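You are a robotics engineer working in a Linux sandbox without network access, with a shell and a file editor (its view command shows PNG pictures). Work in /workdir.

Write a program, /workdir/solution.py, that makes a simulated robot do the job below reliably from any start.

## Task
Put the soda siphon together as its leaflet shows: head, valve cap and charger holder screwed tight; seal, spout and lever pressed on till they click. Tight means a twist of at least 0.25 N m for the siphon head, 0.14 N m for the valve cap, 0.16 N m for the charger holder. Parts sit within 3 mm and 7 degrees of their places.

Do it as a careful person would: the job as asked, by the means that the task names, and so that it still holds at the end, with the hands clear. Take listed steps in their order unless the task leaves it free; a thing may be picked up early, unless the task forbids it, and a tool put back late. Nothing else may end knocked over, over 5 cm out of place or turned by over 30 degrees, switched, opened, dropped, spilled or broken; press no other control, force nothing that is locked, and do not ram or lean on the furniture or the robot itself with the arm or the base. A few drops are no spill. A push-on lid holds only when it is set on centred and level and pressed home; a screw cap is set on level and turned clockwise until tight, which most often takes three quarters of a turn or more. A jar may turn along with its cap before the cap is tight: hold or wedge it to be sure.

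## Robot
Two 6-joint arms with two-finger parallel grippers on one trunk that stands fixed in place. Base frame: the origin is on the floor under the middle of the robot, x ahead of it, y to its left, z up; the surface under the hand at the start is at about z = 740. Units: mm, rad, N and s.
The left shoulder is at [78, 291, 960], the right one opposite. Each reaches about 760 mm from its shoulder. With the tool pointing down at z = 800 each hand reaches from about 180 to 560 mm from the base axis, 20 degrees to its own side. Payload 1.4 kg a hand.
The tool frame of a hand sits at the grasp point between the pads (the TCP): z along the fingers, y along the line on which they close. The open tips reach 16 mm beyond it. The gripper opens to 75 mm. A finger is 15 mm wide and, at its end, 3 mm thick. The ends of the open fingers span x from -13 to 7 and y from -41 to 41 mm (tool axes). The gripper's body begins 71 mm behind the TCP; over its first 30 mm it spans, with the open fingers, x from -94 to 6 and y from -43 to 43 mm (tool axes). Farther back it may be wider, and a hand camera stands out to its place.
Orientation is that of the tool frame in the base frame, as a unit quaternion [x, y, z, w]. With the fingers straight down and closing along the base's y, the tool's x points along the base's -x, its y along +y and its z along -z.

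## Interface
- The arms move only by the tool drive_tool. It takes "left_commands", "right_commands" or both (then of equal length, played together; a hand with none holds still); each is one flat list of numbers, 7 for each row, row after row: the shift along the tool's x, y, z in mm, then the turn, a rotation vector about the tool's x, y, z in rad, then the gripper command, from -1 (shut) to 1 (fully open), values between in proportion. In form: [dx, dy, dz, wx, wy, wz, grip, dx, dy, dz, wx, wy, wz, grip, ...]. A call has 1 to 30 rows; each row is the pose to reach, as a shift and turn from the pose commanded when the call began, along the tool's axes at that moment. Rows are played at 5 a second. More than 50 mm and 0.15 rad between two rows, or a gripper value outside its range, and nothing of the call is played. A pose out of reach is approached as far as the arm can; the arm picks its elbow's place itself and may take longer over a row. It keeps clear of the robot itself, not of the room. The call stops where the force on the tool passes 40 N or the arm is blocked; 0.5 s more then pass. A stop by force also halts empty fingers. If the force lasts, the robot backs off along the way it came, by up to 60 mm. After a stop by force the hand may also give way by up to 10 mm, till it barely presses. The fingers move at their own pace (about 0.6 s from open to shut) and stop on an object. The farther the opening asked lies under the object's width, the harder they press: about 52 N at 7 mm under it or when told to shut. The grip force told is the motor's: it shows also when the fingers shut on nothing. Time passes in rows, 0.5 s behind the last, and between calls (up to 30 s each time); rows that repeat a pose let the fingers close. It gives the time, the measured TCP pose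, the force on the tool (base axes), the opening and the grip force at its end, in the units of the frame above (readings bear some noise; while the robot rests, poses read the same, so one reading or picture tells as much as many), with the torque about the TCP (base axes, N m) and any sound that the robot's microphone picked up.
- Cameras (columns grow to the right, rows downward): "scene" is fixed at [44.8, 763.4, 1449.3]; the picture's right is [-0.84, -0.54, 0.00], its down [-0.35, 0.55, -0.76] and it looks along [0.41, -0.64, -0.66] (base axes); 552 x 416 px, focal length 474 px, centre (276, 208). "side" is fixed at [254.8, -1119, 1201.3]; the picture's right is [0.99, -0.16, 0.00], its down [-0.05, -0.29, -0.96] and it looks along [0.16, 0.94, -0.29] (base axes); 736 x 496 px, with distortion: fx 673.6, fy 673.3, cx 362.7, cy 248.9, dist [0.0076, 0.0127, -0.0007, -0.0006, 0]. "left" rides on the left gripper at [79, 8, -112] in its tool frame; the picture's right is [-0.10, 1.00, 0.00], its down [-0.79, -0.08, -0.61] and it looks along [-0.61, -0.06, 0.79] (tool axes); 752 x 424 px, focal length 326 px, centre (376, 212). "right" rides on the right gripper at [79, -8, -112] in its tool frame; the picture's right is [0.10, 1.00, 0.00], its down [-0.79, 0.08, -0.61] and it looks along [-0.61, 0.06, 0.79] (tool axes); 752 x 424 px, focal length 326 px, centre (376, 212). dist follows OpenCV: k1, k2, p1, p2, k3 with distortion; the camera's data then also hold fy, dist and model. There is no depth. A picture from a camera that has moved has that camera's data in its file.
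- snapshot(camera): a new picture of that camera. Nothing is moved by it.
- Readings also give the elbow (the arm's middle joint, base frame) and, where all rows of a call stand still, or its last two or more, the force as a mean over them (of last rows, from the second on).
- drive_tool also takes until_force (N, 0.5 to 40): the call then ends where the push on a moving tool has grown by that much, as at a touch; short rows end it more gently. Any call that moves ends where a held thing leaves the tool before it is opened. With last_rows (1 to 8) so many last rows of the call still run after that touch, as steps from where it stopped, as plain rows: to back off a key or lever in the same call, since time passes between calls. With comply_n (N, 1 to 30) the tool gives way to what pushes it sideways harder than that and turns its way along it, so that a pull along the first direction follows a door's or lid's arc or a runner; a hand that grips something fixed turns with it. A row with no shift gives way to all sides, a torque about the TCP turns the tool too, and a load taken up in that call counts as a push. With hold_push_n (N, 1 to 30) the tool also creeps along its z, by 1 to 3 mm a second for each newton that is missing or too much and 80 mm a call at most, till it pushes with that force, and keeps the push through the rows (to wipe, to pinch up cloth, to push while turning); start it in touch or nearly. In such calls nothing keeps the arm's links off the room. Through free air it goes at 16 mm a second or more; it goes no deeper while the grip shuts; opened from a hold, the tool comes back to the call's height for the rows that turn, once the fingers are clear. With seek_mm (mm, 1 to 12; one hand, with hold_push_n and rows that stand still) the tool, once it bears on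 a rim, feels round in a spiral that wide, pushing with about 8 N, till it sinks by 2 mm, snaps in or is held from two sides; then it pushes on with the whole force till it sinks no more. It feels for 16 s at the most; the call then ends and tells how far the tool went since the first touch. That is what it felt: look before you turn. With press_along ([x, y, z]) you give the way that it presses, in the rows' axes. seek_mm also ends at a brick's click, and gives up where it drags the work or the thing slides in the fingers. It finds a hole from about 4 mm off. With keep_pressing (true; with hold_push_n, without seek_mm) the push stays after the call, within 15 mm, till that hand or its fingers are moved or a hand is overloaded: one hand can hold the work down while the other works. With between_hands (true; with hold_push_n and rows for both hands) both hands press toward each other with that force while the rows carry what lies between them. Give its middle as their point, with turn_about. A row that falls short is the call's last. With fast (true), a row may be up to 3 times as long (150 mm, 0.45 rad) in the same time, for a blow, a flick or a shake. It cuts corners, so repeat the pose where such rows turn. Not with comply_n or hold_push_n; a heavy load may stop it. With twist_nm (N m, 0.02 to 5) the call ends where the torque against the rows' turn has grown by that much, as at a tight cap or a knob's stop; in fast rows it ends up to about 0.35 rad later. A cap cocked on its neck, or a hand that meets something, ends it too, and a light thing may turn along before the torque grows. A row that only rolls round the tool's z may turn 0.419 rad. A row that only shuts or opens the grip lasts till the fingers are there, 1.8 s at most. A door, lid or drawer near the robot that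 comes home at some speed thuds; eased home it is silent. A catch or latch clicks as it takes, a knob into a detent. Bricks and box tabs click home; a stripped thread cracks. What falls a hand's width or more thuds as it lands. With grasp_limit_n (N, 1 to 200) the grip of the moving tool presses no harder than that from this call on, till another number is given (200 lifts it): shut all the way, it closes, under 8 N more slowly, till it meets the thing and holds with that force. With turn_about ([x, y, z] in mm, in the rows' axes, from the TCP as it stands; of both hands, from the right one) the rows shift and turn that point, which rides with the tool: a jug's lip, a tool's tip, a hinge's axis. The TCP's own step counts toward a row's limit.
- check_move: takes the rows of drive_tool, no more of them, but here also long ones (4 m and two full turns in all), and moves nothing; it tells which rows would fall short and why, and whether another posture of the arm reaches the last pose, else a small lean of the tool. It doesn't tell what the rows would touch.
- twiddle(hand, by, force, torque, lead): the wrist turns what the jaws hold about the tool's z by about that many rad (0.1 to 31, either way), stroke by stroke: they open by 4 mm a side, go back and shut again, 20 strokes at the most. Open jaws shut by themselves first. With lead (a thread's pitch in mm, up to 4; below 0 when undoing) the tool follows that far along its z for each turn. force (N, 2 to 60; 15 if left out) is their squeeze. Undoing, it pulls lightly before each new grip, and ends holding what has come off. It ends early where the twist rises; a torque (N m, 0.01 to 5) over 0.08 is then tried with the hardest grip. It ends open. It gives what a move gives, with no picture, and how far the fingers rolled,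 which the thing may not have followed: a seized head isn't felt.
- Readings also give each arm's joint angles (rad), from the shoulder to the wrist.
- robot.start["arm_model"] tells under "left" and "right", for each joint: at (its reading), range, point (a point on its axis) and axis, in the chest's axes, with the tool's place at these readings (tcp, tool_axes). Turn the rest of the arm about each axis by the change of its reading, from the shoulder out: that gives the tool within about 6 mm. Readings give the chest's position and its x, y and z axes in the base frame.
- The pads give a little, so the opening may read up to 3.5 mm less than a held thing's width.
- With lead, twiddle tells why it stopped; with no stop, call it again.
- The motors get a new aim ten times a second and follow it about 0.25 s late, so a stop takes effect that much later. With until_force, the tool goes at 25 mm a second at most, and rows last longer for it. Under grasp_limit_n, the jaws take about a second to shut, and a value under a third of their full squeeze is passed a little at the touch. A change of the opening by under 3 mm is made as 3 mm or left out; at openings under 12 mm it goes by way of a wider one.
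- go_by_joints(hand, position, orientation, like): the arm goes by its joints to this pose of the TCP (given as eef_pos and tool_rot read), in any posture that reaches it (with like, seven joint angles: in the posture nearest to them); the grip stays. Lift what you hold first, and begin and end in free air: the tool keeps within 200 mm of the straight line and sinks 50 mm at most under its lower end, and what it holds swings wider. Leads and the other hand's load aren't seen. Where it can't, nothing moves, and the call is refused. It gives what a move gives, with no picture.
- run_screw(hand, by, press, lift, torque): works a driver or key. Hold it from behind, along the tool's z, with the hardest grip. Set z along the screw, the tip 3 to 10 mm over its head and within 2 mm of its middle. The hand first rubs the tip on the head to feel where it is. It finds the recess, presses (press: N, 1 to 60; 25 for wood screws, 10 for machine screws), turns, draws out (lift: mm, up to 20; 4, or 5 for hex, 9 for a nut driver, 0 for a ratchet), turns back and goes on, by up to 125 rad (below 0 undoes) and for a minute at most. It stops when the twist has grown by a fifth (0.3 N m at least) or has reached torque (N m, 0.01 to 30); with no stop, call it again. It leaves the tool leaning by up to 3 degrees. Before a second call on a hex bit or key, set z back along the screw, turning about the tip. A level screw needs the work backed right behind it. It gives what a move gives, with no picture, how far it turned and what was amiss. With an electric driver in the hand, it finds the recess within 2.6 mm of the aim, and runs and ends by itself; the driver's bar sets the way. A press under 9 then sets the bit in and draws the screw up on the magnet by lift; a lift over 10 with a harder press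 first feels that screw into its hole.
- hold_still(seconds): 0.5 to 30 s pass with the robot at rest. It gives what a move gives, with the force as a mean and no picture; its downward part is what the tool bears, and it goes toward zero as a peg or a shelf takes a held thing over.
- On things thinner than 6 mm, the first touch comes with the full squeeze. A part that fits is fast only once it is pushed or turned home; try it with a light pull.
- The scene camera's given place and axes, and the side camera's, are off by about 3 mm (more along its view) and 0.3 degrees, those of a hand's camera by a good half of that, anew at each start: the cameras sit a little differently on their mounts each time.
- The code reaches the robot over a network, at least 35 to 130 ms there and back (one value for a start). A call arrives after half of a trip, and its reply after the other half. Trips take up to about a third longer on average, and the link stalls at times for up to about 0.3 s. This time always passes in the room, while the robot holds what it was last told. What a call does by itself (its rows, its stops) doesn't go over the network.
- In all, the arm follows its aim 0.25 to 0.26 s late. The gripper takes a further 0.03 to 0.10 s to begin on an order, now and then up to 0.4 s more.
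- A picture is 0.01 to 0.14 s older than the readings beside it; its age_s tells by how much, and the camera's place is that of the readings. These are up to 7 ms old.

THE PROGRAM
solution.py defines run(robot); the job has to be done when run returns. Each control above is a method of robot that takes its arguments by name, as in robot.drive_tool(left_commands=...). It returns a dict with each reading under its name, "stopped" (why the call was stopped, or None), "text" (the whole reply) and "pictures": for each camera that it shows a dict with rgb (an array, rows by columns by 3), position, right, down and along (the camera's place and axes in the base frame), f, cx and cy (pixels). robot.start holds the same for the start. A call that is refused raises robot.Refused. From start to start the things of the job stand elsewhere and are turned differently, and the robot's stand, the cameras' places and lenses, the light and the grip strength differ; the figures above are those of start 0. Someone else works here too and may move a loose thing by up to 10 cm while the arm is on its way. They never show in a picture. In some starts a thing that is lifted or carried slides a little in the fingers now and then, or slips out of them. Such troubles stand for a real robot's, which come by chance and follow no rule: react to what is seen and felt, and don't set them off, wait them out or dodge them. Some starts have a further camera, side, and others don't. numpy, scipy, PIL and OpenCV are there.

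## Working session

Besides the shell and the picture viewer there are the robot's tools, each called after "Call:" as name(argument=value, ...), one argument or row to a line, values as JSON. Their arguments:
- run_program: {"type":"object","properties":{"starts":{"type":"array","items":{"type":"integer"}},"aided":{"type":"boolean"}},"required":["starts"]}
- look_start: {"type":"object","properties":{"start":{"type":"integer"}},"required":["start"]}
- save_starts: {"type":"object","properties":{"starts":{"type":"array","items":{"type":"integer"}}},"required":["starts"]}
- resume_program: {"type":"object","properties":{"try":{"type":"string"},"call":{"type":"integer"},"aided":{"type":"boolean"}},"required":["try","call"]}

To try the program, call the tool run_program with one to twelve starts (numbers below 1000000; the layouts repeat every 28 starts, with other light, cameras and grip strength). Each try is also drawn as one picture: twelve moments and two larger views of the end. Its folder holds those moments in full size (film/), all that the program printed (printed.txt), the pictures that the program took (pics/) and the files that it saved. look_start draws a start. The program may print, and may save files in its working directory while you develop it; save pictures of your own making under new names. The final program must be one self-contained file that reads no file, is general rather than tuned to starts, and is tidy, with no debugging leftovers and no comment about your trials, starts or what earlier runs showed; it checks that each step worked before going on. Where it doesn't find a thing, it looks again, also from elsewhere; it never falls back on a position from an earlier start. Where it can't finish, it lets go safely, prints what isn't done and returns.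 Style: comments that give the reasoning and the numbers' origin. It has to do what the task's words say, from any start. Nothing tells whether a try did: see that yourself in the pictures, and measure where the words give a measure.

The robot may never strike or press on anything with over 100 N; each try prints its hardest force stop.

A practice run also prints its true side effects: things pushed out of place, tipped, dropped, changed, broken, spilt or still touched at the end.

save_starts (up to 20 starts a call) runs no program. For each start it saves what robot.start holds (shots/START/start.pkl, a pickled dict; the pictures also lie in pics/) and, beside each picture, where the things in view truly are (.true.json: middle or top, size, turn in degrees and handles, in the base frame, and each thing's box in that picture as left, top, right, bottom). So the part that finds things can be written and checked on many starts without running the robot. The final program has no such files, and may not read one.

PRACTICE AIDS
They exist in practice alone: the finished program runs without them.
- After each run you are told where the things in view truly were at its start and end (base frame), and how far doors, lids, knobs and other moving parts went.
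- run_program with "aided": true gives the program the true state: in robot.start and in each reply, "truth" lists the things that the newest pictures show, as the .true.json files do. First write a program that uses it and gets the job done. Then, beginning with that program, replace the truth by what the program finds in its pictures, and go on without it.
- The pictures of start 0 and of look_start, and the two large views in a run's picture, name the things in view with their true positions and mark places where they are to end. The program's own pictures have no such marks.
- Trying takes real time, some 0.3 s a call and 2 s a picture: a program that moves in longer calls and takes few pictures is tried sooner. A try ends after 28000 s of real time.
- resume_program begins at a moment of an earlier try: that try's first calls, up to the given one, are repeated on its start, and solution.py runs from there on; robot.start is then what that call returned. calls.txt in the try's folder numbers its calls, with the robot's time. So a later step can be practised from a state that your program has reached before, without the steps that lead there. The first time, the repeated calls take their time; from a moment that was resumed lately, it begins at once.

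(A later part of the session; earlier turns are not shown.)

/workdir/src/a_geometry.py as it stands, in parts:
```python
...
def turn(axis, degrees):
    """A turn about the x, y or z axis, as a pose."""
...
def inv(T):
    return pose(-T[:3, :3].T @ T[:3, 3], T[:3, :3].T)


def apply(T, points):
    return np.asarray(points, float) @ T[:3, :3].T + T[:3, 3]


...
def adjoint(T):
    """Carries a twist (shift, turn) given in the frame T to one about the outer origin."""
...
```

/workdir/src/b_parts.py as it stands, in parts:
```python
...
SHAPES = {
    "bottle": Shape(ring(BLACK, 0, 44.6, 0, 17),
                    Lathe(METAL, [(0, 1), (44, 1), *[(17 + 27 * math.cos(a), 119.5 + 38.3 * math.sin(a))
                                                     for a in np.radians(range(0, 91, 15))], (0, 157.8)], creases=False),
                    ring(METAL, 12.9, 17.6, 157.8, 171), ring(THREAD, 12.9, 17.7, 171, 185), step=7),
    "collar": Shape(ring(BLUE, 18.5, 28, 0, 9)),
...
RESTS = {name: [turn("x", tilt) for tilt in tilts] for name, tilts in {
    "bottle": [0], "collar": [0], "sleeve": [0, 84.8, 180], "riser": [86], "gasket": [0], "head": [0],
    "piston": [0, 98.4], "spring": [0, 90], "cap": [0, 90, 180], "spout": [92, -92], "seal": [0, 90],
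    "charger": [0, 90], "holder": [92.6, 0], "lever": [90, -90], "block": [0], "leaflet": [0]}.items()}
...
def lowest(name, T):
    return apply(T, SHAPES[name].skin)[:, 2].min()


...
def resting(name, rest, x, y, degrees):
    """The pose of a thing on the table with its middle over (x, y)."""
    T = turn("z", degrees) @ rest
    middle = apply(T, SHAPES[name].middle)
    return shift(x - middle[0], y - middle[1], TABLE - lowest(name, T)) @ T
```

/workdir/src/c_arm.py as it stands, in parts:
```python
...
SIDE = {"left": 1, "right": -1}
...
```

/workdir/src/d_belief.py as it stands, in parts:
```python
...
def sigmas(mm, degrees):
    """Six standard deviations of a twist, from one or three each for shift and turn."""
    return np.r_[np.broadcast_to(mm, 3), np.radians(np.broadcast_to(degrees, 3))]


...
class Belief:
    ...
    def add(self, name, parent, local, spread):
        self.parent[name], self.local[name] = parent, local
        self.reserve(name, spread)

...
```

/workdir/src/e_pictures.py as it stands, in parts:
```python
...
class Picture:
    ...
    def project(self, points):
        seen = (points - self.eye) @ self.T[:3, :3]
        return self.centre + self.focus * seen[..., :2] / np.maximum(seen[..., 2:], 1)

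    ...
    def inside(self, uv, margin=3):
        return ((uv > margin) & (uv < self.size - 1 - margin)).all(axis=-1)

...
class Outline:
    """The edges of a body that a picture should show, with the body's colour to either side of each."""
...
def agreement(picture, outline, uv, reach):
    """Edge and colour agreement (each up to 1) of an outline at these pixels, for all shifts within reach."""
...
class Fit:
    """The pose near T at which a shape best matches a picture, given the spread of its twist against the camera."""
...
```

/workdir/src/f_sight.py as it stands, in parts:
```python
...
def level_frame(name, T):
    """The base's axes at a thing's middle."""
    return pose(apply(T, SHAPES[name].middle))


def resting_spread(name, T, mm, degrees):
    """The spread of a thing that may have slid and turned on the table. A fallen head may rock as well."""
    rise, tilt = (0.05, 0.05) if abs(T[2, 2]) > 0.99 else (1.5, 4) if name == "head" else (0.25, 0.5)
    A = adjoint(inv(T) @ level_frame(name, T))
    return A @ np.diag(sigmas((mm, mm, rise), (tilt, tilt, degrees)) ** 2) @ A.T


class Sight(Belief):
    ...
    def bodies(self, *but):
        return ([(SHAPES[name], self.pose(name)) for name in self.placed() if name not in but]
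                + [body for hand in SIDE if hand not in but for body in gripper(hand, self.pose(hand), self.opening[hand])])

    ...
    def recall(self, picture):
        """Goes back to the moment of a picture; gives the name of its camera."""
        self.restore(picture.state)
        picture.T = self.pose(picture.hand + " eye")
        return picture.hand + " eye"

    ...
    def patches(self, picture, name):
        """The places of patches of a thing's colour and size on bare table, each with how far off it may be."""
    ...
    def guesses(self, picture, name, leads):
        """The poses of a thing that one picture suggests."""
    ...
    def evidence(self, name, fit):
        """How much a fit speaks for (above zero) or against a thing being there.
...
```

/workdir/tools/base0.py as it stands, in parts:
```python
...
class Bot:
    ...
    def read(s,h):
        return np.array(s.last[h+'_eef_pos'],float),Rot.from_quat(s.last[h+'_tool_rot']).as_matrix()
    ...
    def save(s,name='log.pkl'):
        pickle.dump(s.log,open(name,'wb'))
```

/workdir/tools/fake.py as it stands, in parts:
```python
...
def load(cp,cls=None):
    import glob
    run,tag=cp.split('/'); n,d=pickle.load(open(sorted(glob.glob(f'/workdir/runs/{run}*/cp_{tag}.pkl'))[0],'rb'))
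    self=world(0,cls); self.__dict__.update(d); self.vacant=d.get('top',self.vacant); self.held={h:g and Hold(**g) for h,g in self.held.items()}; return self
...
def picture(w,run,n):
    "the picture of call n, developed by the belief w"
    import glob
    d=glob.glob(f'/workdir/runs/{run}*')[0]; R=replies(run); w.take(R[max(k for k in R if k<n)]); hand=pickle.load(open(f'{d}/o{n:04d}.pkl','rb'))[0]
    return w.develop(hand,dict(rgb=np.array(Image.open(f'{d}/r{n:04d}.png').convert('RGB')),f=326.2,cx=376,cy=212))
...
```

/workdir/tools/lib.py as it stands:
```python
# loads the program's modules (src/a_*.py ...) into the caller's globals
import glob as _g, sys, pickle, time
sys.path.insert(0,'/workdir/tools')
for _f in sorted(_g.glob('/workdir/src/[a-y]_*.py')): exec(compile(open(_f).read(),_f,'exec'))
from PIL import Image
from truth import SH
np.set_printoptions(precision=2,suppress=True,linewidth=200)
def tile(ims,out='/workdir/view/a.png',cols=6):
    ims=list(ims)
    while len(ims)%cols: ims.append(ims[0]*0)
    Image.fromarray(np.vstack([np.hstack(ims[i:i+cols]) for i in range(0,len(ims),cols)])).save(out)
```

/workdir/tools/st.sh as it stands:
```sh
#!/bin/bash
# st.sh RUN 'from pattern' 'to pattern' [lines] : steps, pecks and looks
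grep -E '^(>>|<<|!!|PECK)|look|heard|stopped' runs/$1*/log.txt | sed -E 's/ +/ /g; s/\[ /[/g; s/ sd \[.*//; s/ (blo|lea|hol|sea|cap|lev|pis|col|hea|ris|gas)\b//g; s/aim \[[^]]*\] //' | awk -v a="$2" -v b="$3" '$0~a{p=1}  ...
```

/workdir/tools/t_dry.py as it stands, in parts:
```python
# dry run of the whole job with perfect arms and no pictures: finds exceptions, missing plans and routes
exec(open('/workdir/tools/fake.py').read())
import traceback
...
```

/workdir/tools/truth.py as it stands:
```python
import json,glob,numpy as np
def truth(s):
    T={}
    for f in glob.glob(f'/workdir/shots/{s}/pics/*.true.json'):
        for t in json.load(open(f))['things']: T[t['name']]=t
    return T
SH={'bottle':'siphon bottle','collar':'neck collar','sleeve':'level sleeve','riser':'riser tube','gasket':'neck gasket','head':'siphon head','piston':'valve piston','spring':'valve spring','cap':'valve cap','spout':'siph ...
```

View /workdir/view/a.png

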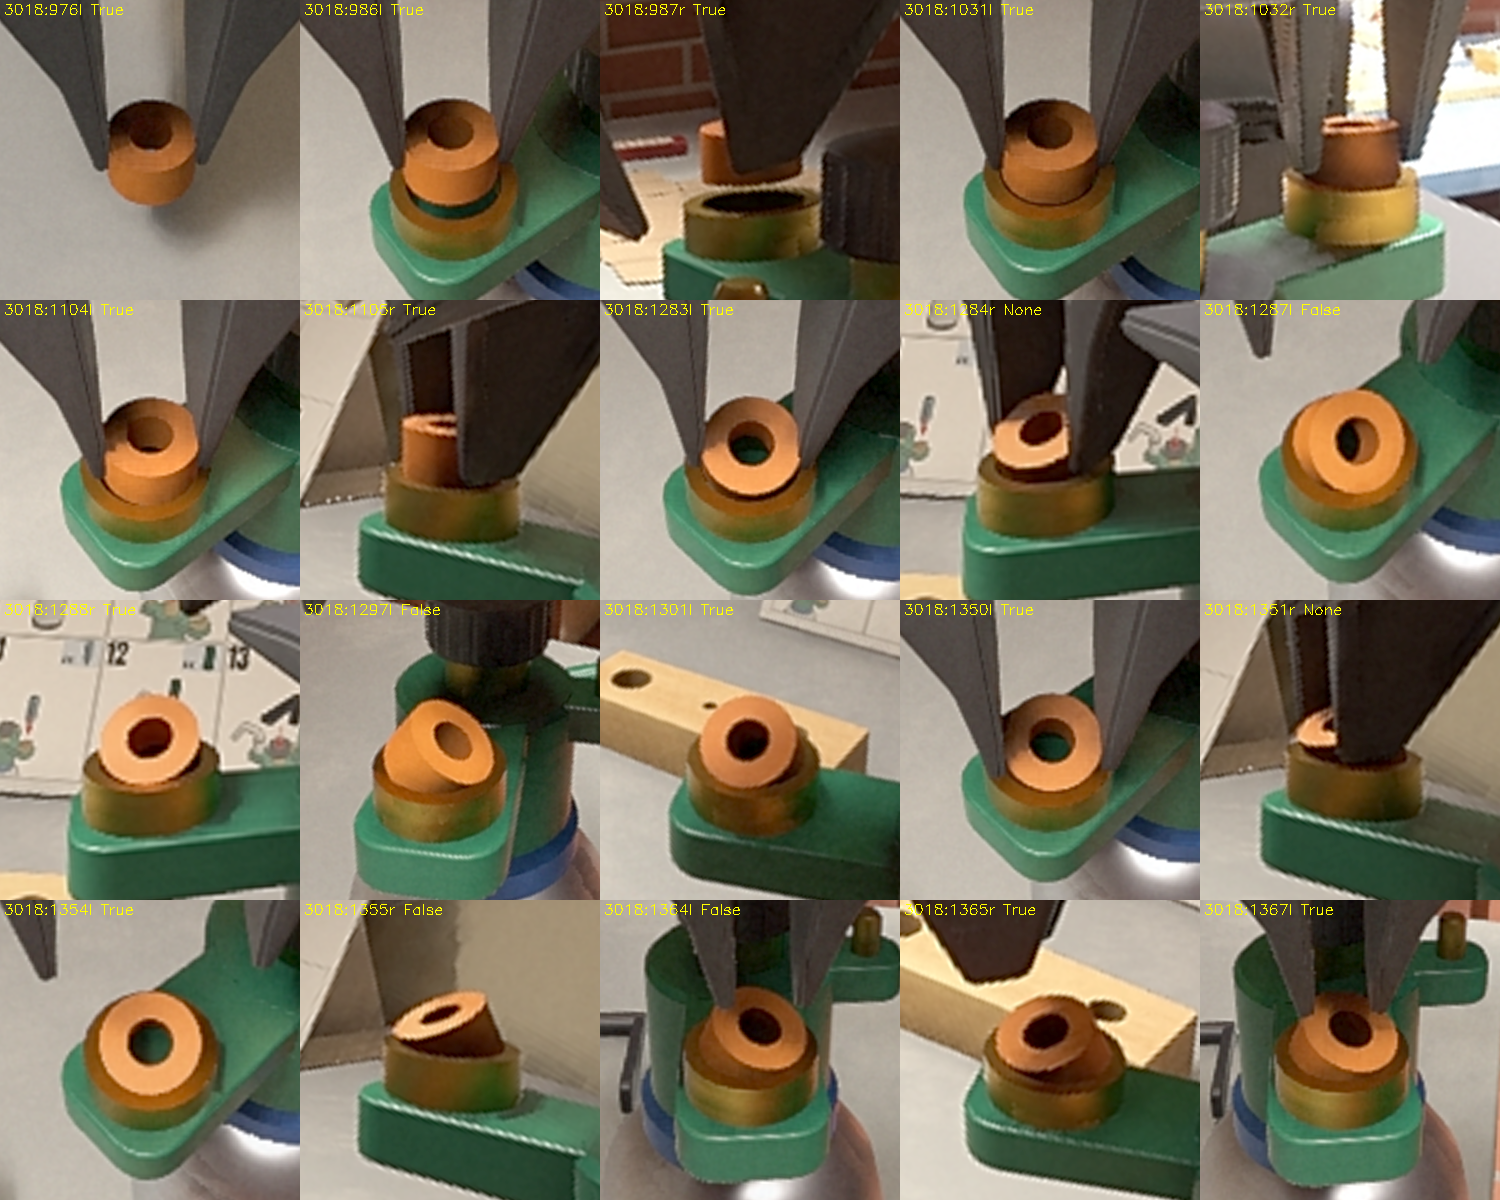

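```bash
cd /workdir && for r in runs/052_* runs/051_* runs/049_*; do echo "${r#runs/}: $(grep -a 'PECK seal' $r/log.txt | sed -E 's/PECK seal (.).*to \[ *([-0-9.]+) +([-0-9.]+) +([-0-9.]+).*/\1\4/' | tr '\n' ' ' | cut -c1-150) | lift: $(grep -a -A40 '>> pick seal' $r/log.txt | grep -a -m1 'seal rel' | sed -E 's/.*rel \[ *[-0-9.]+ +[-0-9.]+ +([-0-9.]+).*/\1/')"; done; cat src/e_pictures.py | sed -n '/^class Outline/,$p'
```

```text
052_start2996: F6.31  | lift: -187.63
052_start2997: F12.12 T7.26  | lift: -186.87
052_start3000: F8.77 T6.2  | lift: -189.29
052_start3004: T4.41  | lift: -189.9
052_start3005:  | lift: 
052_start3008: F8.91 F8.45 F8.27 T6.28  | lift: -185.52
052_start3009: T7.39  | lift: -186.79
052_start3012: F6.52  | lift: -187.35
052_start3016: T5.31  | lift: -186.83
052_start3018: F8.9 F7.95 F9.62 T8.77 F8.16 T8.14 F8.03 F9.21 F8.35 T9.1 T8.36 F8.9 T9.14 T9.11 T9.13 F8.75 F9.39 F8.66 F8.46 F8.6 F8.85 T6.09 F4.69  | lift: -185.99
051_start2968: T4.4  | lift: -185.23
051_start2969: T3.1  | lift: -184.09
051_start2973: T4.37  | lift: -186.53
051_start2974:  | lift: -186.15
051_start2976: T3.05  | lift: -188.13
051_start2979:  | lift: 
051_start2982: T5.06  | lift: -186.9
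051_start2983: T3.59  | lift: -188.31
051_start2985: F8.14 F7.94 F10.37 T3.76  | lift: -187.96
051_start2999: F6.54 F5.72  | lift: -184.36
049_start2941:  | lift: 
049_start2954: T4.64  | lift: -184.77
049_start2955: T4.6  | lift: -188.74
049_start2956: T2.55  | lift: -185.73
049_start2963: T3.25  | lift: -188.02
049_start2964: F7.81 F7.64 F8.45 T4.4  | lift: -187.17
049_start2965: F9.2 T6.65  | lift: -187.71
049_start2966: T6.31  | lift: -188.33
049_start2967: T5.65  | lift: -184.13
049_start2971: F6.59 F8.17 F7.8 F7.86 F7.64  | lift: -185.21
class Outline:
    """The edges of a body that a picture should show, with the body's colour to either side of each."""

    def __init__(self, picture, shape, T, others):
        pixel = max(np.linalg.norm(apply(T, shape.middle) - picture.eye), 60) / picture.focus
        points, tangents = shape.edges(T, picture.eye, 2.5 * pixel)
        world = apply(T, points)
        uv = picture.project(world)
        ahead = picture.project(world + 0.1 * tangents @ T[:3, :3].T) - uv
        normals = unit(ahead[:, ::-1] * (-1, 1) + 1e-12)
        keep = picture.inside(uv) & (np.linalg.norm(ahead, axis=1) > 0.02 / pixel)
        points, uv, normals, far = points[keep], uv[keep], normals[keep], np.linalg.norm(world[keep] - picture.eye, axis=1)
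        rays = picture.rays(np.vstack([uv, uv - 1.5 * normals, uv + 1.5 * normals, uv - 4 * normals, uv + 4 * normals]))
        depth, colour = (a.reshape(3, -1) for a in shape.cast(T, picture.eye, rays[:3 * len(uv)]))
        behind, _ = cast(others, picture.eye, rays)
        behind = behind.reshape(5, -1)
        own = depth[0] > far - 0.3
        # Where two solids meet flush there is no edge, and the gripper's creases aren't modelled.
        with np.errstate(invalid="ignore"):
            flush = (colour[1] == colour[2]) & ((np.abs(depth[1] + depth[2] - 2 * far) < 0.4 * pixel) | (colour[1] == ROBOT))
        own &= ~flush & (colour[1:].max(axis=0) > 0)
        keep = own & (behind.min(axis=0) > far - 1.5)
        if (colour == WHITE).any():  # white on a burnt-out table has no edge to show
            keep &= sum(sample(picture.smooth, (uv + k * normals)[None])[0].max(axis=1) < 247 for k in (-2, 2)) > 0
        self.shown = keep.sum() / max(own.sum(), 1) * len(uv) / max(len(world), 1)
        self.points, self.uv, self.normals = points[keep], uv[keep], normals[keep]
        self.sides = (colour[1:] * (depth[1:] < behind[1:3])).T[keep]
        self.outward = (self.sides[:, 0] > 0) * 1.0 - (self.sides[:, 1] > 0)
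        self.weight = np.where(self.sides[:, 0] == self.sides[:, 1], 0.5, 1.0)

    def __len__(self):
        return len(self.points)


def agreement(picture, outline, uv, reach):
    """Edge and colour agreement (each up to 1) of an outline at these pixels, for all shifts within reach."""
    def summed(image, at, weights):
        at = np.round(at).astype(int)
        low, span = at.min(axis=0), 2 * reach + 1
        patch = cv2.warpAffine(image, np.c_[np.eye(2), reach - low], tuple((np.ptp(at, axis=0) + span).tolist()),
                               flags=cv2.INTER_NEAREST).astype(np.float32)
        u, v = (at - low).T
        windows = np.lib.stride_tricks.sliding_window_view(patch, (span, span), axis=(0, 1))[v, u]
        return np.tensordot(weights.astype(np.float32), windows, weights.ndim)

    (nu, nv), share = outline.normals.T, outline.weight / outline.weight.sum()
    edges = summed(picture.directions, uv, np.c_[nu * nu - nv * nv, 2 * nu * nv] * share[:, None])
    colours = np.zeros_like(edges)
    beside = uv[:, None] + outline.normals[:, None] * np.array([-1.5, 1.5])[:, None]
    for colour in set(outline.sides.ravel()) & set(picture.colours):
        within = outline.sides == colour
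        without = ~within & within[:, ::-1]
        weights = (within - without * within.sum() / max(without.sum(), 1)) / np.count_nonzero(outline.sides)
        colours += summed(picture.colours[colour], (beside + without[..., None] * (beside - uv[:, None]))[within | without],
                          weights[within | without])
    return edges, colours


class Fit:
    """The pose near T at which a shape best matches a picture, given the spread of its twist against the camera."""

    def __init__(self, picture, shape, T, spread, others):
        self.picture, self.shape, self.start, self.others = picture, shape, T, others
        values, vectors = np.linalg.eigh(spread)
        self.root = vectors * np.sqrt(np.maximum(values, 1e-12))
        self.T, self.off, self.edges, self.colour = T, np.zeros(6), 0.0, 0.0
        self.tinted = all(solid.colour in COLOURS for solid in shape.solids)
        self.outline = Outline(picture, shape, T, others)
        if len(self.outline) >= 8:
            self.search()
            self.refine()

    def at(self, off):
        """The pose for an offset told in sigmas."""
        return moved(self.start, self.root @ off)

    def search(self):
        """Tries all likely shifts in the picture, for a few of the likely turns and sizes."""
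        motion = self.picture.motion(self.start, self.outline.points) @ self.root
        slide = motion.mean(axis=0)
        _, sizes, ways = np.linalg.svd(slide)
        reach = int(min(3 * sizes[0] + 1, 70))
        _, bends, modes = np.linalg.svd((motion @ ways[2:].T).reshape(-1, 4) / math.sqrt(len(motion)), full_matrices=False)
        counts = np.minimum((bends[:2] * 1.2).astype(int), (6, 2))
        to_off = slide.T @ np.linalg.inv(slide @ slide.T + 0.1 * np.eye(2))
        offs = np.dstack(np.mgrid[-reach:reach + 1, -reach:reach + 1][::-1]) @ to_off.T
        best = -np.inf
        for steps in np.ndindex(*(2 * counts + 1)):
            bend = (steps - counts) / (counts + 0.5) * 2.7 @ modes[:2] @ ways[2:]
            uv = self.picture.project(apply(self.at(bend), self.outline.points))
            score = sum(agreement(self.picture, self.outline, uv, reach)) - 0.012 * ((offs + bend) ** 2).sum(axis=2)
            if score.max() > best:
                best, self.off = score.max(), bend + offs[np.unravel_index(score.argmax(), score.shape)]

    def refine(self):
        """Robust least squares on the edges nearby. Leaves the measurement as information and pull."""
        picture, nuisance = self.picture, np.zeros(4)
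        for step, reach in enumerate((3.5, 3, 2.5, 2, 1.5, 1.5)):
            self.T = self.at(self.off)
            if step in (0, 3):
                self.outline = outline = Outline(picture, self.shape, self.T, self.others)
                if len(outline) < 8:
                    return
            # Blur and light widen an outline by some 0.25 px and shift it by some 0.1 px, all its points alike.
            # The shape's size is known only to 0.6 mm, so it tells little about the distance.
            grown = ((outline.uv - outline.uv.mean(axis=0)) * outline.normals).sum(axis=1) / self.shape.radius
            extra = np.c_[0.25 * outline.outward, 0.1 * outline.normals, 0.6 * grown]
            uv = picture.project(apply(self.T, outline.points)) + outline.normals * (extra @ nuisance)[:, None]
            way, found = picture.find_edges(uv, outline.normals, reach)
            # Neighbouring points err alike, so an outline counts as 40 points of 0.3 px at the most.
            weight = outline.weight * found / (1 + (2.5 * way / reach) ** 2) ** 2 * min(1, 40 / len(uv)) / 0.3 ** 2
            J = np.c_[(picture.motion(self.T, outline.points) * outline.normals[..., None]).sum(axis=1), extra]
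            A = J.T @ (J * weight[:, None])
            b = J.T @ (weight * way) + A @ np.r_[self.root @ self.off, nuisance]
            out = A[:6, 6:] @ np.linalg.inv(A[6:, 6:] + np.eye(4))
            self.information, self.pull = A[:6, :6] - out @ A[6:, :6], b[:6] - out @ b[6:]
            self.off = np.linalg.solve(self.root.T @ self.information @ self.root + np.eye(6), self.root.T @ self.pull)
            nuisance = np.linalg.solve(A[6:, 6:] + np.eye(4), b[6:] - A[6:, :6] @ self.root @ self.off)
        self.T = self.at(self.off)
        self.edges = np.average(found * (np.abs(way) < 0.9), weights=outline.weight)
        self.colour = float(agreement(picture, outline, uv, 0)[1][0, 0])

    def apart(self):
        """The share of bare table just outside the outline."""
        outline = self.outline
        around = (outline.uv + 4 * outline.normals * outline.outward[:, None])[outline.outward != 0]
        around = around[np.isinf(self.shape.cast(self.T, self.picture.eye, self.picture.rays(around))[0])]
        u, v = np.clip(around, 0, self.picture.size - 1).astype(int).T
        return self.picture.bare[v, u].sum() / max(len(u), 1)
```

```bash
cd /workdir && tools/st.sh 052_start3009 'mount piston' 'XXXX' 95 150 | grep -v '^>> \(back_off\|recover\|watch\|orient\)'; grep -a '<< release piston\|<< release spring' runs/052_start3009/log.txt | cut -c1-200;  grep -a -n "heard" runs/052_start3009/log.txt | sed -E 's/^([0-9]+):  (#[0-9]+).*(heard[^]]*).*/\1 \2 \3/' | cut -c1-100
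```

```text
>> mount piston
>> pick piston
 #640 look r seen PISTON 
 #643 look r seen PISTON 
 #649 look r seen PISTON | piston rel [92.9 196.6 -188.46 -0.02 -0.72]
>> carry piston
>> insert piston
 #654 look r seen HEAD PISTON | piston rel [-1.83 0.51 36.24 0.84 -0.05]
 #655 look l seen HEAD PISTON | piston rel [-3.39 -0.02 38.09 0.76 -0.07]
 #658 look r seen HEAD PISTON | piston rel [0.5 -1.17 26.27 0.19 -0.36]
 #659 look l seen HEAD PISTON | piston rel [0.5 -1.16 26.19 0.37 -0.35]
PECK piston True from [1.08 0.46 25.92 0.15 -0.33] to [-0.54 0.22 3.53 -0.01 -0.3 ]
 #674 look r seen HEAD | piston rel [-0.72 -0.39 3.68 -0.05 -0.42]
 #675 look l seen HEAD | piston rel [-0.74 -0.39 3.7 -0.06 -0.44]
>> release piston
>> sits piston
 #678 look r seen HEAD PISTON 
 #679 look l seen HEAD PISTON 
<< sits True False
<< release piston [-1.8 -0.1 0.8 2.8 -0.2] yaw 175.6 {'piston': ([269.0, -199.0, 969.0], [951.0, 987.0], 0, 30.0), 'head': ([257.0, -195.0, 942.0], [9
>> mount spring
>> pick spring
 #687 look r seen SPRING 
 #690 look r seen SPRING 
 #695 look r seen SPRING | spring rel [116.06 64.34 -195.29 0.51 0.6 ]
>> carry spring
>> insert spring
 #701 look r seen HEAD SPRING | spring rel [-2.06 -3.29 41.55 2.57 1.97]
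 #702 look l seen HEAD SPRING | spring rel [-1.63 -2.96 41.05 2.89 1.76]
 #705 look r seen HEAD SPRING | spring rel [0.85 0.1 32.24 -0.23 0.05]
 #706 look l seen HEAD | spring rel [0.83 0.08 32.25 -0.23 0.03]
PECK spring False from [0.63 0.2 32.25 -0.23 0.03] to [1.13 0.41 13.05 -0.25 -0.18]
 #725 look r seen HEAD SPRING | spring rel [0.14 -0.64 25.87 1.18 1. ]
 #726 look l seen HEAD SPRING | spring rel [-0.28 -0.98 26.34 1.69 1.57]
PECK spring True from [-1.74 -1.63 26.81 0.42 -0.08] to [0.1 -0.04 7.53 0.23 -0.23]
 #738 look r seen HEAD SPRING | spring rel [0.01 -0.02 7.92 0.69 0.08]
 #739 look l seen HEAD | spring rel [-0.03 -0.05 7.96 0.71 0.08]
>> release spring
>> sits spring
 #742 look r seen HEAD 
 #743 look l seen HEAD 
<< sits True False
<< release spring [0. 0. 0. 0. -0.2] yaw -0.0 {'spring': ([269.0, -199.0, 965.0], [959.0, 972.0], 0, -170.0), 'head': ([257.0, -195.0, 942.0], [911.0,
>> mount
>> pick
 #750 look r seen CAP 
 #753 look r seen CAP 
 #757 look r seen CAP | rel [84.98 139.67 -202.05 -0.17 0.75]
!! mount INJECTED
>> seek
>> inspect
 #770 look l seen 
 #773 look l seen 
>> mount
>> pick
 #780 look r seen CAP 
 #783 look r seen CAP 
 #788 look r seen CAP | rel [105.33 121.09 -198.58 0.35 -0.15]
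>> carry
>> insert
 #794 look r seen HEAD CAP | rel [-2.25 2.3 26.12 0.52 -0.14]
 #795 look l seen HEAD CAP | rel [-1.7 2.6 25.61 0.23 -0.4 ]
 #798 look r seen HEAD CAP | rel [6.99 4.26 23.74 -2.31 -1.34]
 #799 look l seen HEAD CAP | rel [6.48 3.93 24.56 -2.5 -1.59]
PECK False from [7.03 2.41 21.67 -2.08 -1.28] to [7.45 1.26 9.21 -2.65 -1.91]
 #809 look r seen HEAD | MISSED CAP | rel [-3.28 -1.84 11.48 1.43 1.17]
 #810 look l seen HEAD | rel [-3.01 -1.34 11.48 1.43 1.17]
 #809 look r seen HEAD | MISSED CAP | rel [-0.77 -1.52 11.85 2.08 0.79]
 #810 look l seen HEAD | rel [-0.8 -1.46 11.87 2.03 0.87]
 #809 look r seen HEAD | rel [-0.81 -1.44 11.71 2.05 0.82]
 #810 look l seen HEAD | rel [-0.79 -1.44 11.71 2.05 0.83]
 #818 look r seen HEAD | MISSED CAP | rel [-2.48 -1.34 16.68 -0.59 -0.01]
 #819 look l seen HEAD | rel [-2.55 -1.44 16.8 -0.59 -0.08]
 #818 look r seen HEAD | MISSED CAP | rel [-2.52 -1.45 16.74 -0.59 -0.08]
 #819 look l seen HEAD | rel [-2.51 -1.45 16.74 -0.57 -0.09]
 #818 look r seen HEAD | MISSED CAP | rel [-2.49 -1.44 16.71 -0.58 -0.09]
 #819 look l seen HEAD | rel [-2.49 -1.44 16.71 -0.56 -0.09]
!! insert the has turned in the fingers
!! mount the has turned in the fingers
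>> mount
>> set_down
 #826 look r seen | MISSED CAP | rel [116.78 198.53 -195.44 -0.1 0.22]
 #831 look r seen | MISSED CAP
<< release piston [-1.8 -0.1  0.8  2.8 -0.2] yaw 175.6 {'piston': ([269.0, -199.0, 969.0], [951.0, 987.0], 0, 30.0), 'head': ([257.0, -195.0, 942.0], [911.0, 973.0], 0, 121.0)}
<< release spring [ 0.   0.   0.   0.  -0.2] yaw -0.0 {'spring': ([269.0, -199.0, 965.0], [959.0, 972.0], 0, -170.0), 'head': ([257.0, -195.0, 942.0], [911.0, 973.0], 0, 121.0)}
1829 #1551 heard: thud, thud'
1830 #1552 heard: thud, thud, thud, thud'
2359 #2000 heard: snap'
2439 #2061 heard: snap'
```

```bash
cd /workdir && export OPENBLAS_NUM_THREADS=1 && python tools/zm.py cap 80 -d 052_start3009:753,770,773,780,783,788,794,795,798,799,809,810,826,831,834 2>&1 | tail -3; grep -a "PECK cap\|^!! mount\|>> pick\|>> set_down\|>> seek" runs/052_start3009/log.txt | sed -n '/pick cap/,/pick spout/p' | cut -c1-30 | uniq -c | tr '\n' ';' | sed 's/  */ /g' | cut -c1-1500
```

```text
 1 >> pick cap; 1 !! mount INJECTED cap; 1 >> seek cap; 1 >> pick cap; 1 PECK cap False aim [0. 0.] fro; 1 !! mount the cap has turned in; 1 >> set_down cap; 1 >> seek cap; 1 >> pick cap; 1 PECK cap False aim [0. 0.] fro; 1 PECK cap False aim [-0.13 0.1; 1 PECK cap False aim [ 0.02 -0.2; 1 PECK cap False aim [0.18 0.23]; 1 PECK cap False aim [-0.33 -0.0; 1 PECK cap False aim [ 0.32 -0.2; 1 PECK cap False aim [-0.11 0.4; 1 PECK cap False aim [-0.21 -0.4; 1 PECK cap False aim [0.45 0.16]; 1 PECK cap False aim [-0.47 0.2; 1 PECK cap False aim [ 0.23 -0.4; 1 PECK cap False aim [0.17 0.54]; 1 PECK cap False aim [-0.51 -0.2; 1 PECK cap False aim [ 0.6 -0.1; 1 PECK cap False aim [-0.36 0.5; 1 PECK cap False aim [-0.09 -0.6; 1 !! mount the cap doesn't go in; 1 >> seek bottle; 1 PECK cap False aim [0. 0.] fro; 1 PECK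 cap False aim [-0.13 0.1; 1 PECK cap False aim [ 0.02 -0.2; 1 PECK cap False aim [0.18 0.23]; 1 PECK cap False aim [-0.33 -0.0; 1 PECK cap False aim [ 0.32 -0.2; 1 PECK cap False aim [-0.11 0.4; 1 PECK cap False aim [-0.21 -0.4; 1 PECK cap False aim [0.45 0.16]; 1 PECK cap False aim [-0.47 0.2; 1 PECK cap False aim [ 0.23 -0.4; 1 PECK cap False aim [0.17 0.54]; 1 PECK cap False aim [-0.51 -0.2; 1 PECK cap False aim [ 0.6 -0.1; 1 PECK cap False aim [-0.36 0.5; 1 PECK cap False aim [-0.09 -0.6; 1 !! mount the cap doesn't go in; 1 PECK cap False aim [0. 0.] fro; 1 PECK cap False aim [-0.13 0.1; 1 PECK cap False aim [ 0.02 -0.2; 1 PECK cap False aim [0.18 0.23]; 1 PECK cap Fa
```

View /workdir/view/a.png

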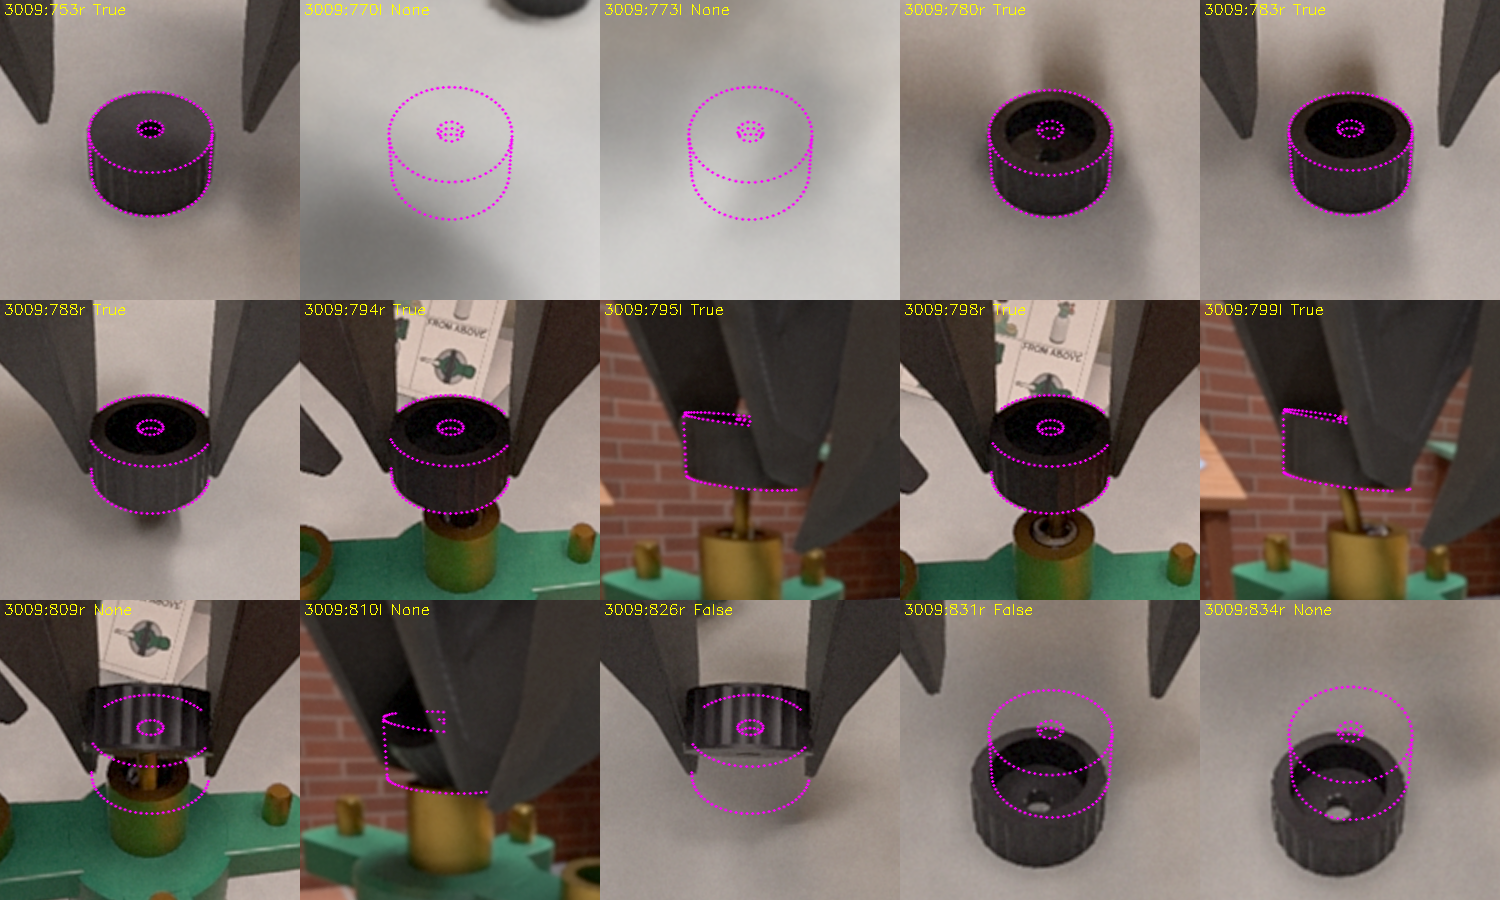

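```bash
cd /workdir && export OPENBLAS_NUM_THREADS=1 && n=$(grep -a -n '>> pick head' runs/052_start3005/log.txt | head -1 | cut -d: -f1); sed -n "$n,$((n+48))p" runs/052_start3005/log.txt | sed -E 's/ +/ /g; s/\[ /[/g; s/ drive//; s/ sd \[.*//' | cut -c1-230
```

```text
>> pick head
 #272 467.0 r n14 [-204.62 0.87 -263.13 0.47 -0.67 -0.29 1. ] -> [481.0, -224.9, 948.0] F [-3.1, 0.3, -2.4] M [0.08, -0.06, -0.01] w 75.1 0.1 
 #273 470.2 r n13 [-33.92 -178.33 -217.51 0.55 0.07 -0.21 1. ] -> [304.8, -432.0, 1030.1] F [-0.2, 0.2, -1.6] M [0.01, -0.06, -0.03] w 75.1 0.1 
 #274 471.5 l n3 [0. 0. 0. 0. 0. 0. 1.] -> [399.1, 146.6, 986.4] F [3.0, -1.9, 0.9] M [-0.01, -0.04, 0.0] w 75.1 0.0 
 #275 473.2 l n4 [-21.37 2.21 -56.02 0. 0. 0. 1. ] -> [397.5, 146.3, 1047.6] F [-4.6, 3.1, -3.5] M [-0.04, -0.03, -0.05] w 75.1 0.1 
 #276 476.2 l n12 [-57.31 -94.61 229.89 -0.18 0.01 -0.55 1. ] -> [473.2, 7.3, 848.0] F [3.7, -1.5, 1.2] M [0.04, 0.08, -0.02] w 75.1 0.0 
 #277 477.2 l n2 [-3.42 -3.51 -0.73 0. -0. -0.01 1. ] -> [478.1, 2.8, 851.3] F [-4.9, 4.4, -0.2] M [-0.03, -0.06, -0.01] w 75.1 0.1 
 #278 look l seen HEAD hol sea cap 
 #279 481.1 l n3 [0. 0. 0. 0. 0. 0. -0.03] -> [478.2, 2.7, 851.0] F [-4.8, 2.5, -0.6] M [-0.04, -0.07, -0.03] w 36.0 0.0 
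 #280 482.5 l n4 [2.13 1.4 28.54 0. 0. 0. -0.03] -> [485.3, 5.9, 825.8] F [-0.8, 0.2, 1.9] M [0.02, 0.06, 0.08] w 36.0 0.1 
 #281 look l seen HEAD hol sea 
 #282 484.9 l n6 [-0.67 1.36 20.62 0. 0. 0. -0.03] -> [494.3, 8.7, 806.0] F [-4.1, 2.3, 1.0] M [0.01, -0.01, 0.04] w 36.0 0.1 
 #283 486.4 l n5 [0.58 -0.54 -1.03 0. 0. 0. -0.03] -> [494.6, 8.0, 806.6] F [-7.6, 5.9, -0.1] M [-0.02, -0.03, 0.03] w 36.0 0.0 
 #284 488.0 l n5 [0.94 0.05 -0.65 0. 0. 0. -0.03] -> [491.9, 8.5, 805.7] F [-3.9, 2.4, 0.2] M [0.01, 0.04, 0.02] w 36.0 0.1 
 #285 489.5 l n5 [-1.27 -0.56 -0.54 0. 0. 0. -0.03] -> [493.0, 8.1, 807.9] F [-4.6, 3.7, 0.2] M [0.04, -0.01, 0.04] w 36.0 0.0 
 #286 491.0 l n3 [0. 0. 0. 0. 0. 0. -1.] {'grasp_limit_n': 200} -> [494.3, 7.6, 808.1] F [-6.2, 4.9, 0.7] M [0.04, -0.13, -0.01] w 21.8 49.9 
 #287 492.7 l n6 [-9.18 0.47 -23.22 -0. -0. -0. -1. ] -> [493.1, 7.5, 828.4] F [0.7, -0.3, -4.0] M [0.0, -0.08, -0.01] w 21.8 49.7 
 #288 look l seen HEAD hol sea | head rel [86.15 -132.26 -151.33 1.04 -0.28]
 #289 498.4 l n4 [0. -0. -70. 0. 0. 0. -1.] -> [467.8, 6.0, 894.1] F [4.0, -2.8, -1.6] M [0.0, 0.03, -0.06] w 21.8 49.9 
 #290 502.1 l n16 [-4.54 3.53 46.93 0.36 0.63 -0.85 -1. ] -> [489.3, 12.4, 852.5] F [-9.3, 1.9, 0.0] M [0.1, -0.04, 0.0] w 21.8 49.9 
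 #291 503.7 l n16 [-62.29 -0.73 -61.5 0.18 0.69 -0.75 -1. ] -> [511.1, 38.3, 866.3] F [0.9, 0.9, 2.2] M [0.09, -0.04, -0.03] w 0.0 38.4 ['stopped in row 6 (left hand): the held thing left the tool; the commanded pose is now the me
!! mount the left arm was stopped
>> back_off
 #292 504.9 l n3 [0. 0. 0. 0. 0. 0. -1.] -> [511.2, 38.5, 866.7] F [-0.2, -0.3, -0.3] M [-0.01, 0.01, -0.01] w 0.0 39.0 
 #293 508.3 l n13 [-45.83 76.01 -238.77 0.02 -0.64 0.56 -1. ] -> [472.0, 270.2, 960.2] F [4.5, 1.1, 1.0] M [-0.08, -0.01, 0.03] w 0.0 38.7 
 #294 511.4 l n13 [1.11 182.29 -167.83 -0.45 -0.29 0.42 -1. ] -> [302.7, 438.3, 1031.7] F [2.8, 0.5, 0.7] M [0.0, -0.03, 0.03] w 0.0 38.7 
>> recover
>> seek head
>> inspect head
 #295 514.9 r n13 [-10.6 250.83 54.46 -0.06 0.01 -0.09 1. ] -> [449.4, -225.9, 981.2] F [-6.5, -2.3, -2.7] M [0.04, 0.0, 0.05] w 75.1 0.0 
 #296 517.8 r n12 [127.06 203.8 49.4 -0.05 -0.02 -0.06 1. ] -> [435.2, 4.2, 905.1] F [-2.0, -2.8, 0.3] M [0.0, 0.02, 0.01] w 75.1 0.2 
 #297 look r seen cap 
 #298 522.9 r n19 [-26.62 -59.33 17.78 -0.2 -0.18 -1.3 1. ] -> [444.1, -61.3, 889.7] F [4.8, 3.8, 0.6] M [-0.03, 0.03, -0.06] w 75.1 0.0 
 #299 527.0 r n18 [10.28 -29.39 -7.41 0.1 -0.21 -1.12 1. ] -> [459.7, -87.1, 899.0] F [2.9, 2.6, -0.3] M [-0.04, 0.03, -0.04] w 75.1 0.0 
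 #300 look r seen sea LEVER PISTON 
>> survey
 #301 561.7 r n20 [177.96 88.45 -150.87 -0.01 0.39 1.35 1. ] -> [429.9, -328.0, 961.0] F [4.5, 0.5, 1.6] M [-0.03, 0.06, -0.01] w 75.1 0.1 
 #302 566.1 r n19 [127.69 -24.68 -116.98 0.15 0.23 1.18 1. ] -> [306.7, -432.0, 1028.5] F [-2.8, 2.0, -1.8] M [-0.03, -0.03, 0.03] w 75.1 0.0 
 #303 567.7 l n3 [0. 0. 0. 0. 0. 0. 1.] -> [301.2, 438.7, 1031.0] F [-0.1, 0.2, 0.2] M [-0.01, 0.02, 0.0] w 75.1 0.1 
 #304 571.0 l n13 [113.18 -250.34 -2.18 0.09 0.35 0.63 1. ] -> [318.4, 167.3, 996.5] F [-3.2, 1.2, -2.4] M [-0.01, -0.05, -0.05] w 75.1 0.0 
 #305 look l seen col gas cap lev pis 
 #306 573.7 l n8 [-71.75 120.83 -30.47 -0.05 -0.42 -0.22 1. ] -> [408.7, 273.6, 1017.6] F [2.8, -1.1, 1.4] M [-0.05, 0.05, 0.04] w 75.1 0.0 
 #307 look l seen col gas blo sea | MISSED hol
 #308 576.3 l n7 [-68.65 -109.35 -7.48 -0.11 -0.25 -0.24 1. ] -> [481.1, 169.6, 1046.2] F [0.5, -0.5, 1.7] M [-0.01, 0.03, -0.03] w 75.1 0.1 
 #309 look l seen blo 
 #310 580.7 l n17 [122.01 -74.73 -21.6 -0.22 0.51 -0.84 1. ] -> [397.6, 63.8, 995.5] F [1.0, -0.1, 1.3] M [0.02, -0.05, -0.01] w 75.1 0.1 
 #311 look l seen col gas blo sea pis 
 #312 584.5 l n13 [-206.6 135.66 1.11 0.01 0.15 -0.3 1. ] -> [346.5, 305.2, 996.2] F [3.8, 0.0, 2.6] M [0.04, 0.02, 0.03] w 75.1 0.0 
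 #313 look l seen blo 
```

```bash
cd /workdir && export OPENBLAS_NUM_THREADS=1 && ls runs/052_start3005/r0[23]*.png | sed 's/.*r0//; s/.png//' | tr '\n' ' '; ls runs/052_start3005/cp* | sed 's/.*cp_//' | tr '\n' ' '; cat > /tmp/t_head.py <<'E'
exec(open('/workdir/tools/fake.py').read())
run='052_start3005'
import glob
w=load(run+'/271_mount_head'); w.force={h:np.zeros(3) for h in SIDE}
ns=[int(f[-8:-4]) for f in sorted(glob.glob(f'/workdir/runs/{run}/r03[0-3]*.png'))][:13]
pics=[picture(w,run,n) for n in ns]
T=resting('head',RESTS['head'][0],520,50,0); w.add('head',None,T,resting_spread('head',T,5,5)); w.strayed.add('head')
ims=[]
for n,p in zip(ns,pics):
    w.recall(p); L=w.patches(p,'head'); c=p.project(np.array([573,-119,770.]))
    print(n,c.round(),[a.round() for a,_ in L])
    if p.inside(c[None])[0]:
        ims.append(cv2.resize(cv2.getRectSubPix(p.rgb,(150,150),tuple(map(float,c)))[::-1,::-1],(300,300),interpolation=cv2.INTER_CUBIC))
        for T in w.guesses(p,'head',w.patches): print('   ',apply(T,SHAPES['head'].middle),T[2,:3])
Image.fromarray(np.hstack(ims[:5])).save('/workdir/view/a.png')
E
python /tmp/t_head.py
```

```text
228 229 232 233 241 244 248 254 255 258 259 266 267 270 271 278 281 288 297 300 305 307 309 311 313 316 318 320 323 326 329 332 336 338 340 342 345 348 351 353 355 358 361 364 368 370 374 376 378 380 383 387 390 392 394 396 399 103_mount_sleeve.pkl 123_insert_sleeve.pkl 156_mount_riser.pkl 180_insert_riser.pkl 233_mount_gasket.pkl 253_insert_gasket.pkl 271_mount_head.pkl 327_mount_head.pkl 35_move_bottle_.pkl 365_mount_head.pkl 421_mount_head.pkl 457_mount_head.pkl 494_mount_head.pkl 528_mount_head.pkl 54_mount_collar.pkl 74_insert_collar.pkl 300 [379. -64.] [array([546., -92.])]
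305 [226. 308.] []
307 [ 57. 131.] [array([ 570., -135.])]
309 [ -46. -107.] []
311 [ 63. -75.] []
313 [-266. -829.] []
316 [450. 268.] [array([ 617., -166.])]
318 [410. 140.] [array([ 567., -113.]), array([ 616., -164.])]
320 [437.  38.] [array([ 571., -111.]), array([ 615., -165.])]
323 [296. 252.] [array([ 560., -102.])]
    [ 545.66 -123.92  767.61] [-0.34 -0.77 -0.54]
326 [685.  97.] [array([ 569., -106.]), array([ 617., -160.])]
329 [272. 207.] [array([ 541., -135.]), array([583., -94.]), array([ 592., -184.])]
332 [505. -58.] [array([544., -93.])]
```

View /workdir/view/a.png

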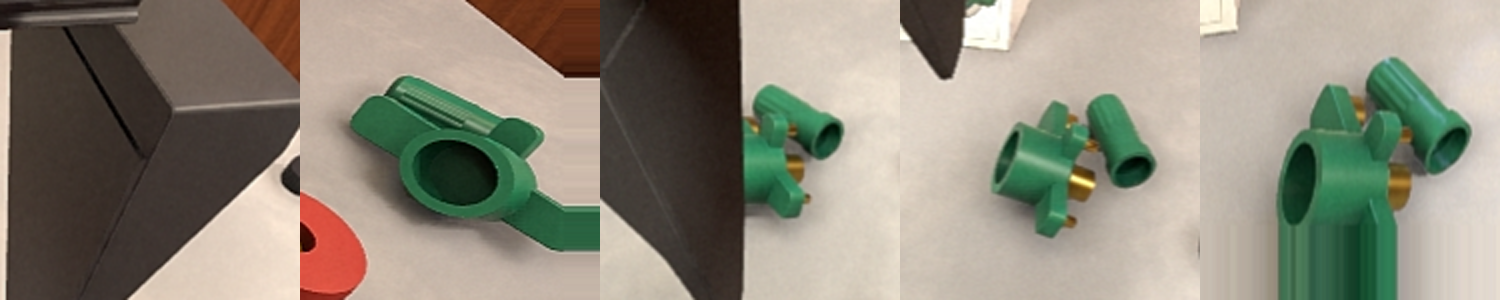

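```bash
cd /workdir && export OPENBLAS_NUM_THREADS=1 && cat > /tmp/t_head.py <<'E'
exec(open('/workdir/tools/fake.py').read())
run='052_start3005'
w=load(run+'/271_mount_head'); w.force={h:np.zeros(3) for h in SIDE}
pics=[picture(w,run,n) for n in (318,323)]; w.strayed.add('head')
S=SHAPES['head']; N=40
z=1-(2*np.arange(N)+1)/N; rests=[turn('x',math.degrees(math.acos(c)))@turn('z',137.5*k) for k,c in enumerate(z)]
for p,at in zip(pics,((567,-113),(560,-102))):
    w.recall(p); t=time.time(); tried=[]
    for rest in rests:
        for d in range(0,360,24):
            T=resting('head',rest,*at,d); o=Outline(p,S,T,[]); reach=int(2*23*p.focus/np.linalg.norm(T[:3,3]-p.eye))
            tried.append((sum(agreement(p,o,o.uv,min(reach,70))).max(),T))
    print('t',time.time()-t); tried.sort(key=lambda e:-e[0]); out=[]
    for k,(s,T) in enumerate(tried[:20]):
        A=adjoint(inv(T)@level_frame('head',T)); f=Fit(p,S,T,A@np.diag(sigmas((23,23,3),10)**2)@A.T,w.bodies('head'))
        g=Fit(p,S,f.T,A@np.diag(sigmas((3,3,2),5)**2)@A.T,w.bodies('head'))
        out.append((g.edges,f.edges,k,s,g.T,w.evidence('head',g)))
    out.sort(key=lambda o:-o[0]); print('t',time.time()-t)
    for o in out[:4]: print(np.round(o[:4],2),o[4][2,:3],apply(o[4],S.middle),round(lowest('head',o[4]),1),round(o[5],2))
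P=apply(out[0][4],S.skin); print(apply(inv(out[0][4]),P[P[:,2]<P[:,2].min()+1.5]))
E
python /tmp/t_head.py; cat tools/hull.py | head -30
```

```text
t 6.150136470794678
t 16.516209840774536
[0.85 0.83 0.   0.84] [-0.09  0.88 -0.46] [ 564.01 -125.19  776.83] 744.3 0.46
[ 0.82  0.81 11.    0.75] [-0.1   0.88 -0.46] [ 561.02 -126.42  780.14] 747.3 0.45
[0.49 0.51 3.   0.81] [ 0.25 -0.85 -0.46] [ 537.17 -127.46  770.08] 735.5 -0.02
[ 0.48  0.5  12.    0.75] [-0.71  0.48  0.52] [ 547.8  -111.14  794.8 ] 745.3 -0.09
t 4.366558313369751
t 11.056445837020874
[0.83 0.66 1.   0.93] [ 0.87  0.08 -0.48] [ 542.22 -136.79  785.24] 730.4 0.29
[0.78 0.43 3.   0.85] [-0.25  0.82 -0.51] [ 563.93 -123.28  774.99] 735.7 0.26
[0.7  0.69 0.   0.95] [-0.62  0.56 -0.54] [ 555.95 -136.21  791.13] 737.9 0.17
[0.66 0.68 2.   0.85] [ 0.69 -0.4  -0.61] [ 544.34 -129.91  772.2 ] 728.8 0.16
[[-47.63  -8.8   39.95]
 [-48.3   -6.3   37.8 ]
 [-47.85  -7.97  39.95]
 [-48.3   -3.78  37.8 ]
 [-48.3   -3.15  39.95]
 [-48.3   -1.26  37.8 ]
 [-47.67  -0.11  39.95]
 [-48.03   0.26  39.95]
 [-47.8    2.91  39.95]
 [-48.3    6.3   39.95]
 [-47.3   -0.47  39.95]
 [-48.3   -6.3   39.95]
 [-48.3    6.3   39.95]
 [-47.63  -8.8   39.95]]
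# stable rests of a part from its convex hull and an estimated centre of mass
exec(open('/workdir/tools/fake.py').read())
from scipy.spatial import ConvexHull
for name,com in (('head',(5,1.5,27)),):
    P=SHAPES[name].skin; H=ConvexHull(P); com=np.array(com,float); rng=np.random.default_rng(0); out={}
    for _ in range(400):
        d=unit(rng.normal(size=3))
        for it in range(3000):
            h=(P[H.vertices]-com)@d; w=np.exp((h-h.max())/.15); c=(w@(P[H.vertices]-com))/w.sum(); g=c-(c@d)*d
            d=unit(d-g*.0003)
        key=tuple((d*5).round().astype(int)); out.setdefault(key,[]).append((d,h.max()))
    for k,v in sorted(out.items(),key=lambda kv:-len(kv[1])): d=unit(np.mean([x[0] for x in v],axis=0)); print(name,len(v),'down',d.round(2),'tilt %.0f az %.0f h %.1f'%(angle(d,-UP),heading(d),v[0][1]))
```

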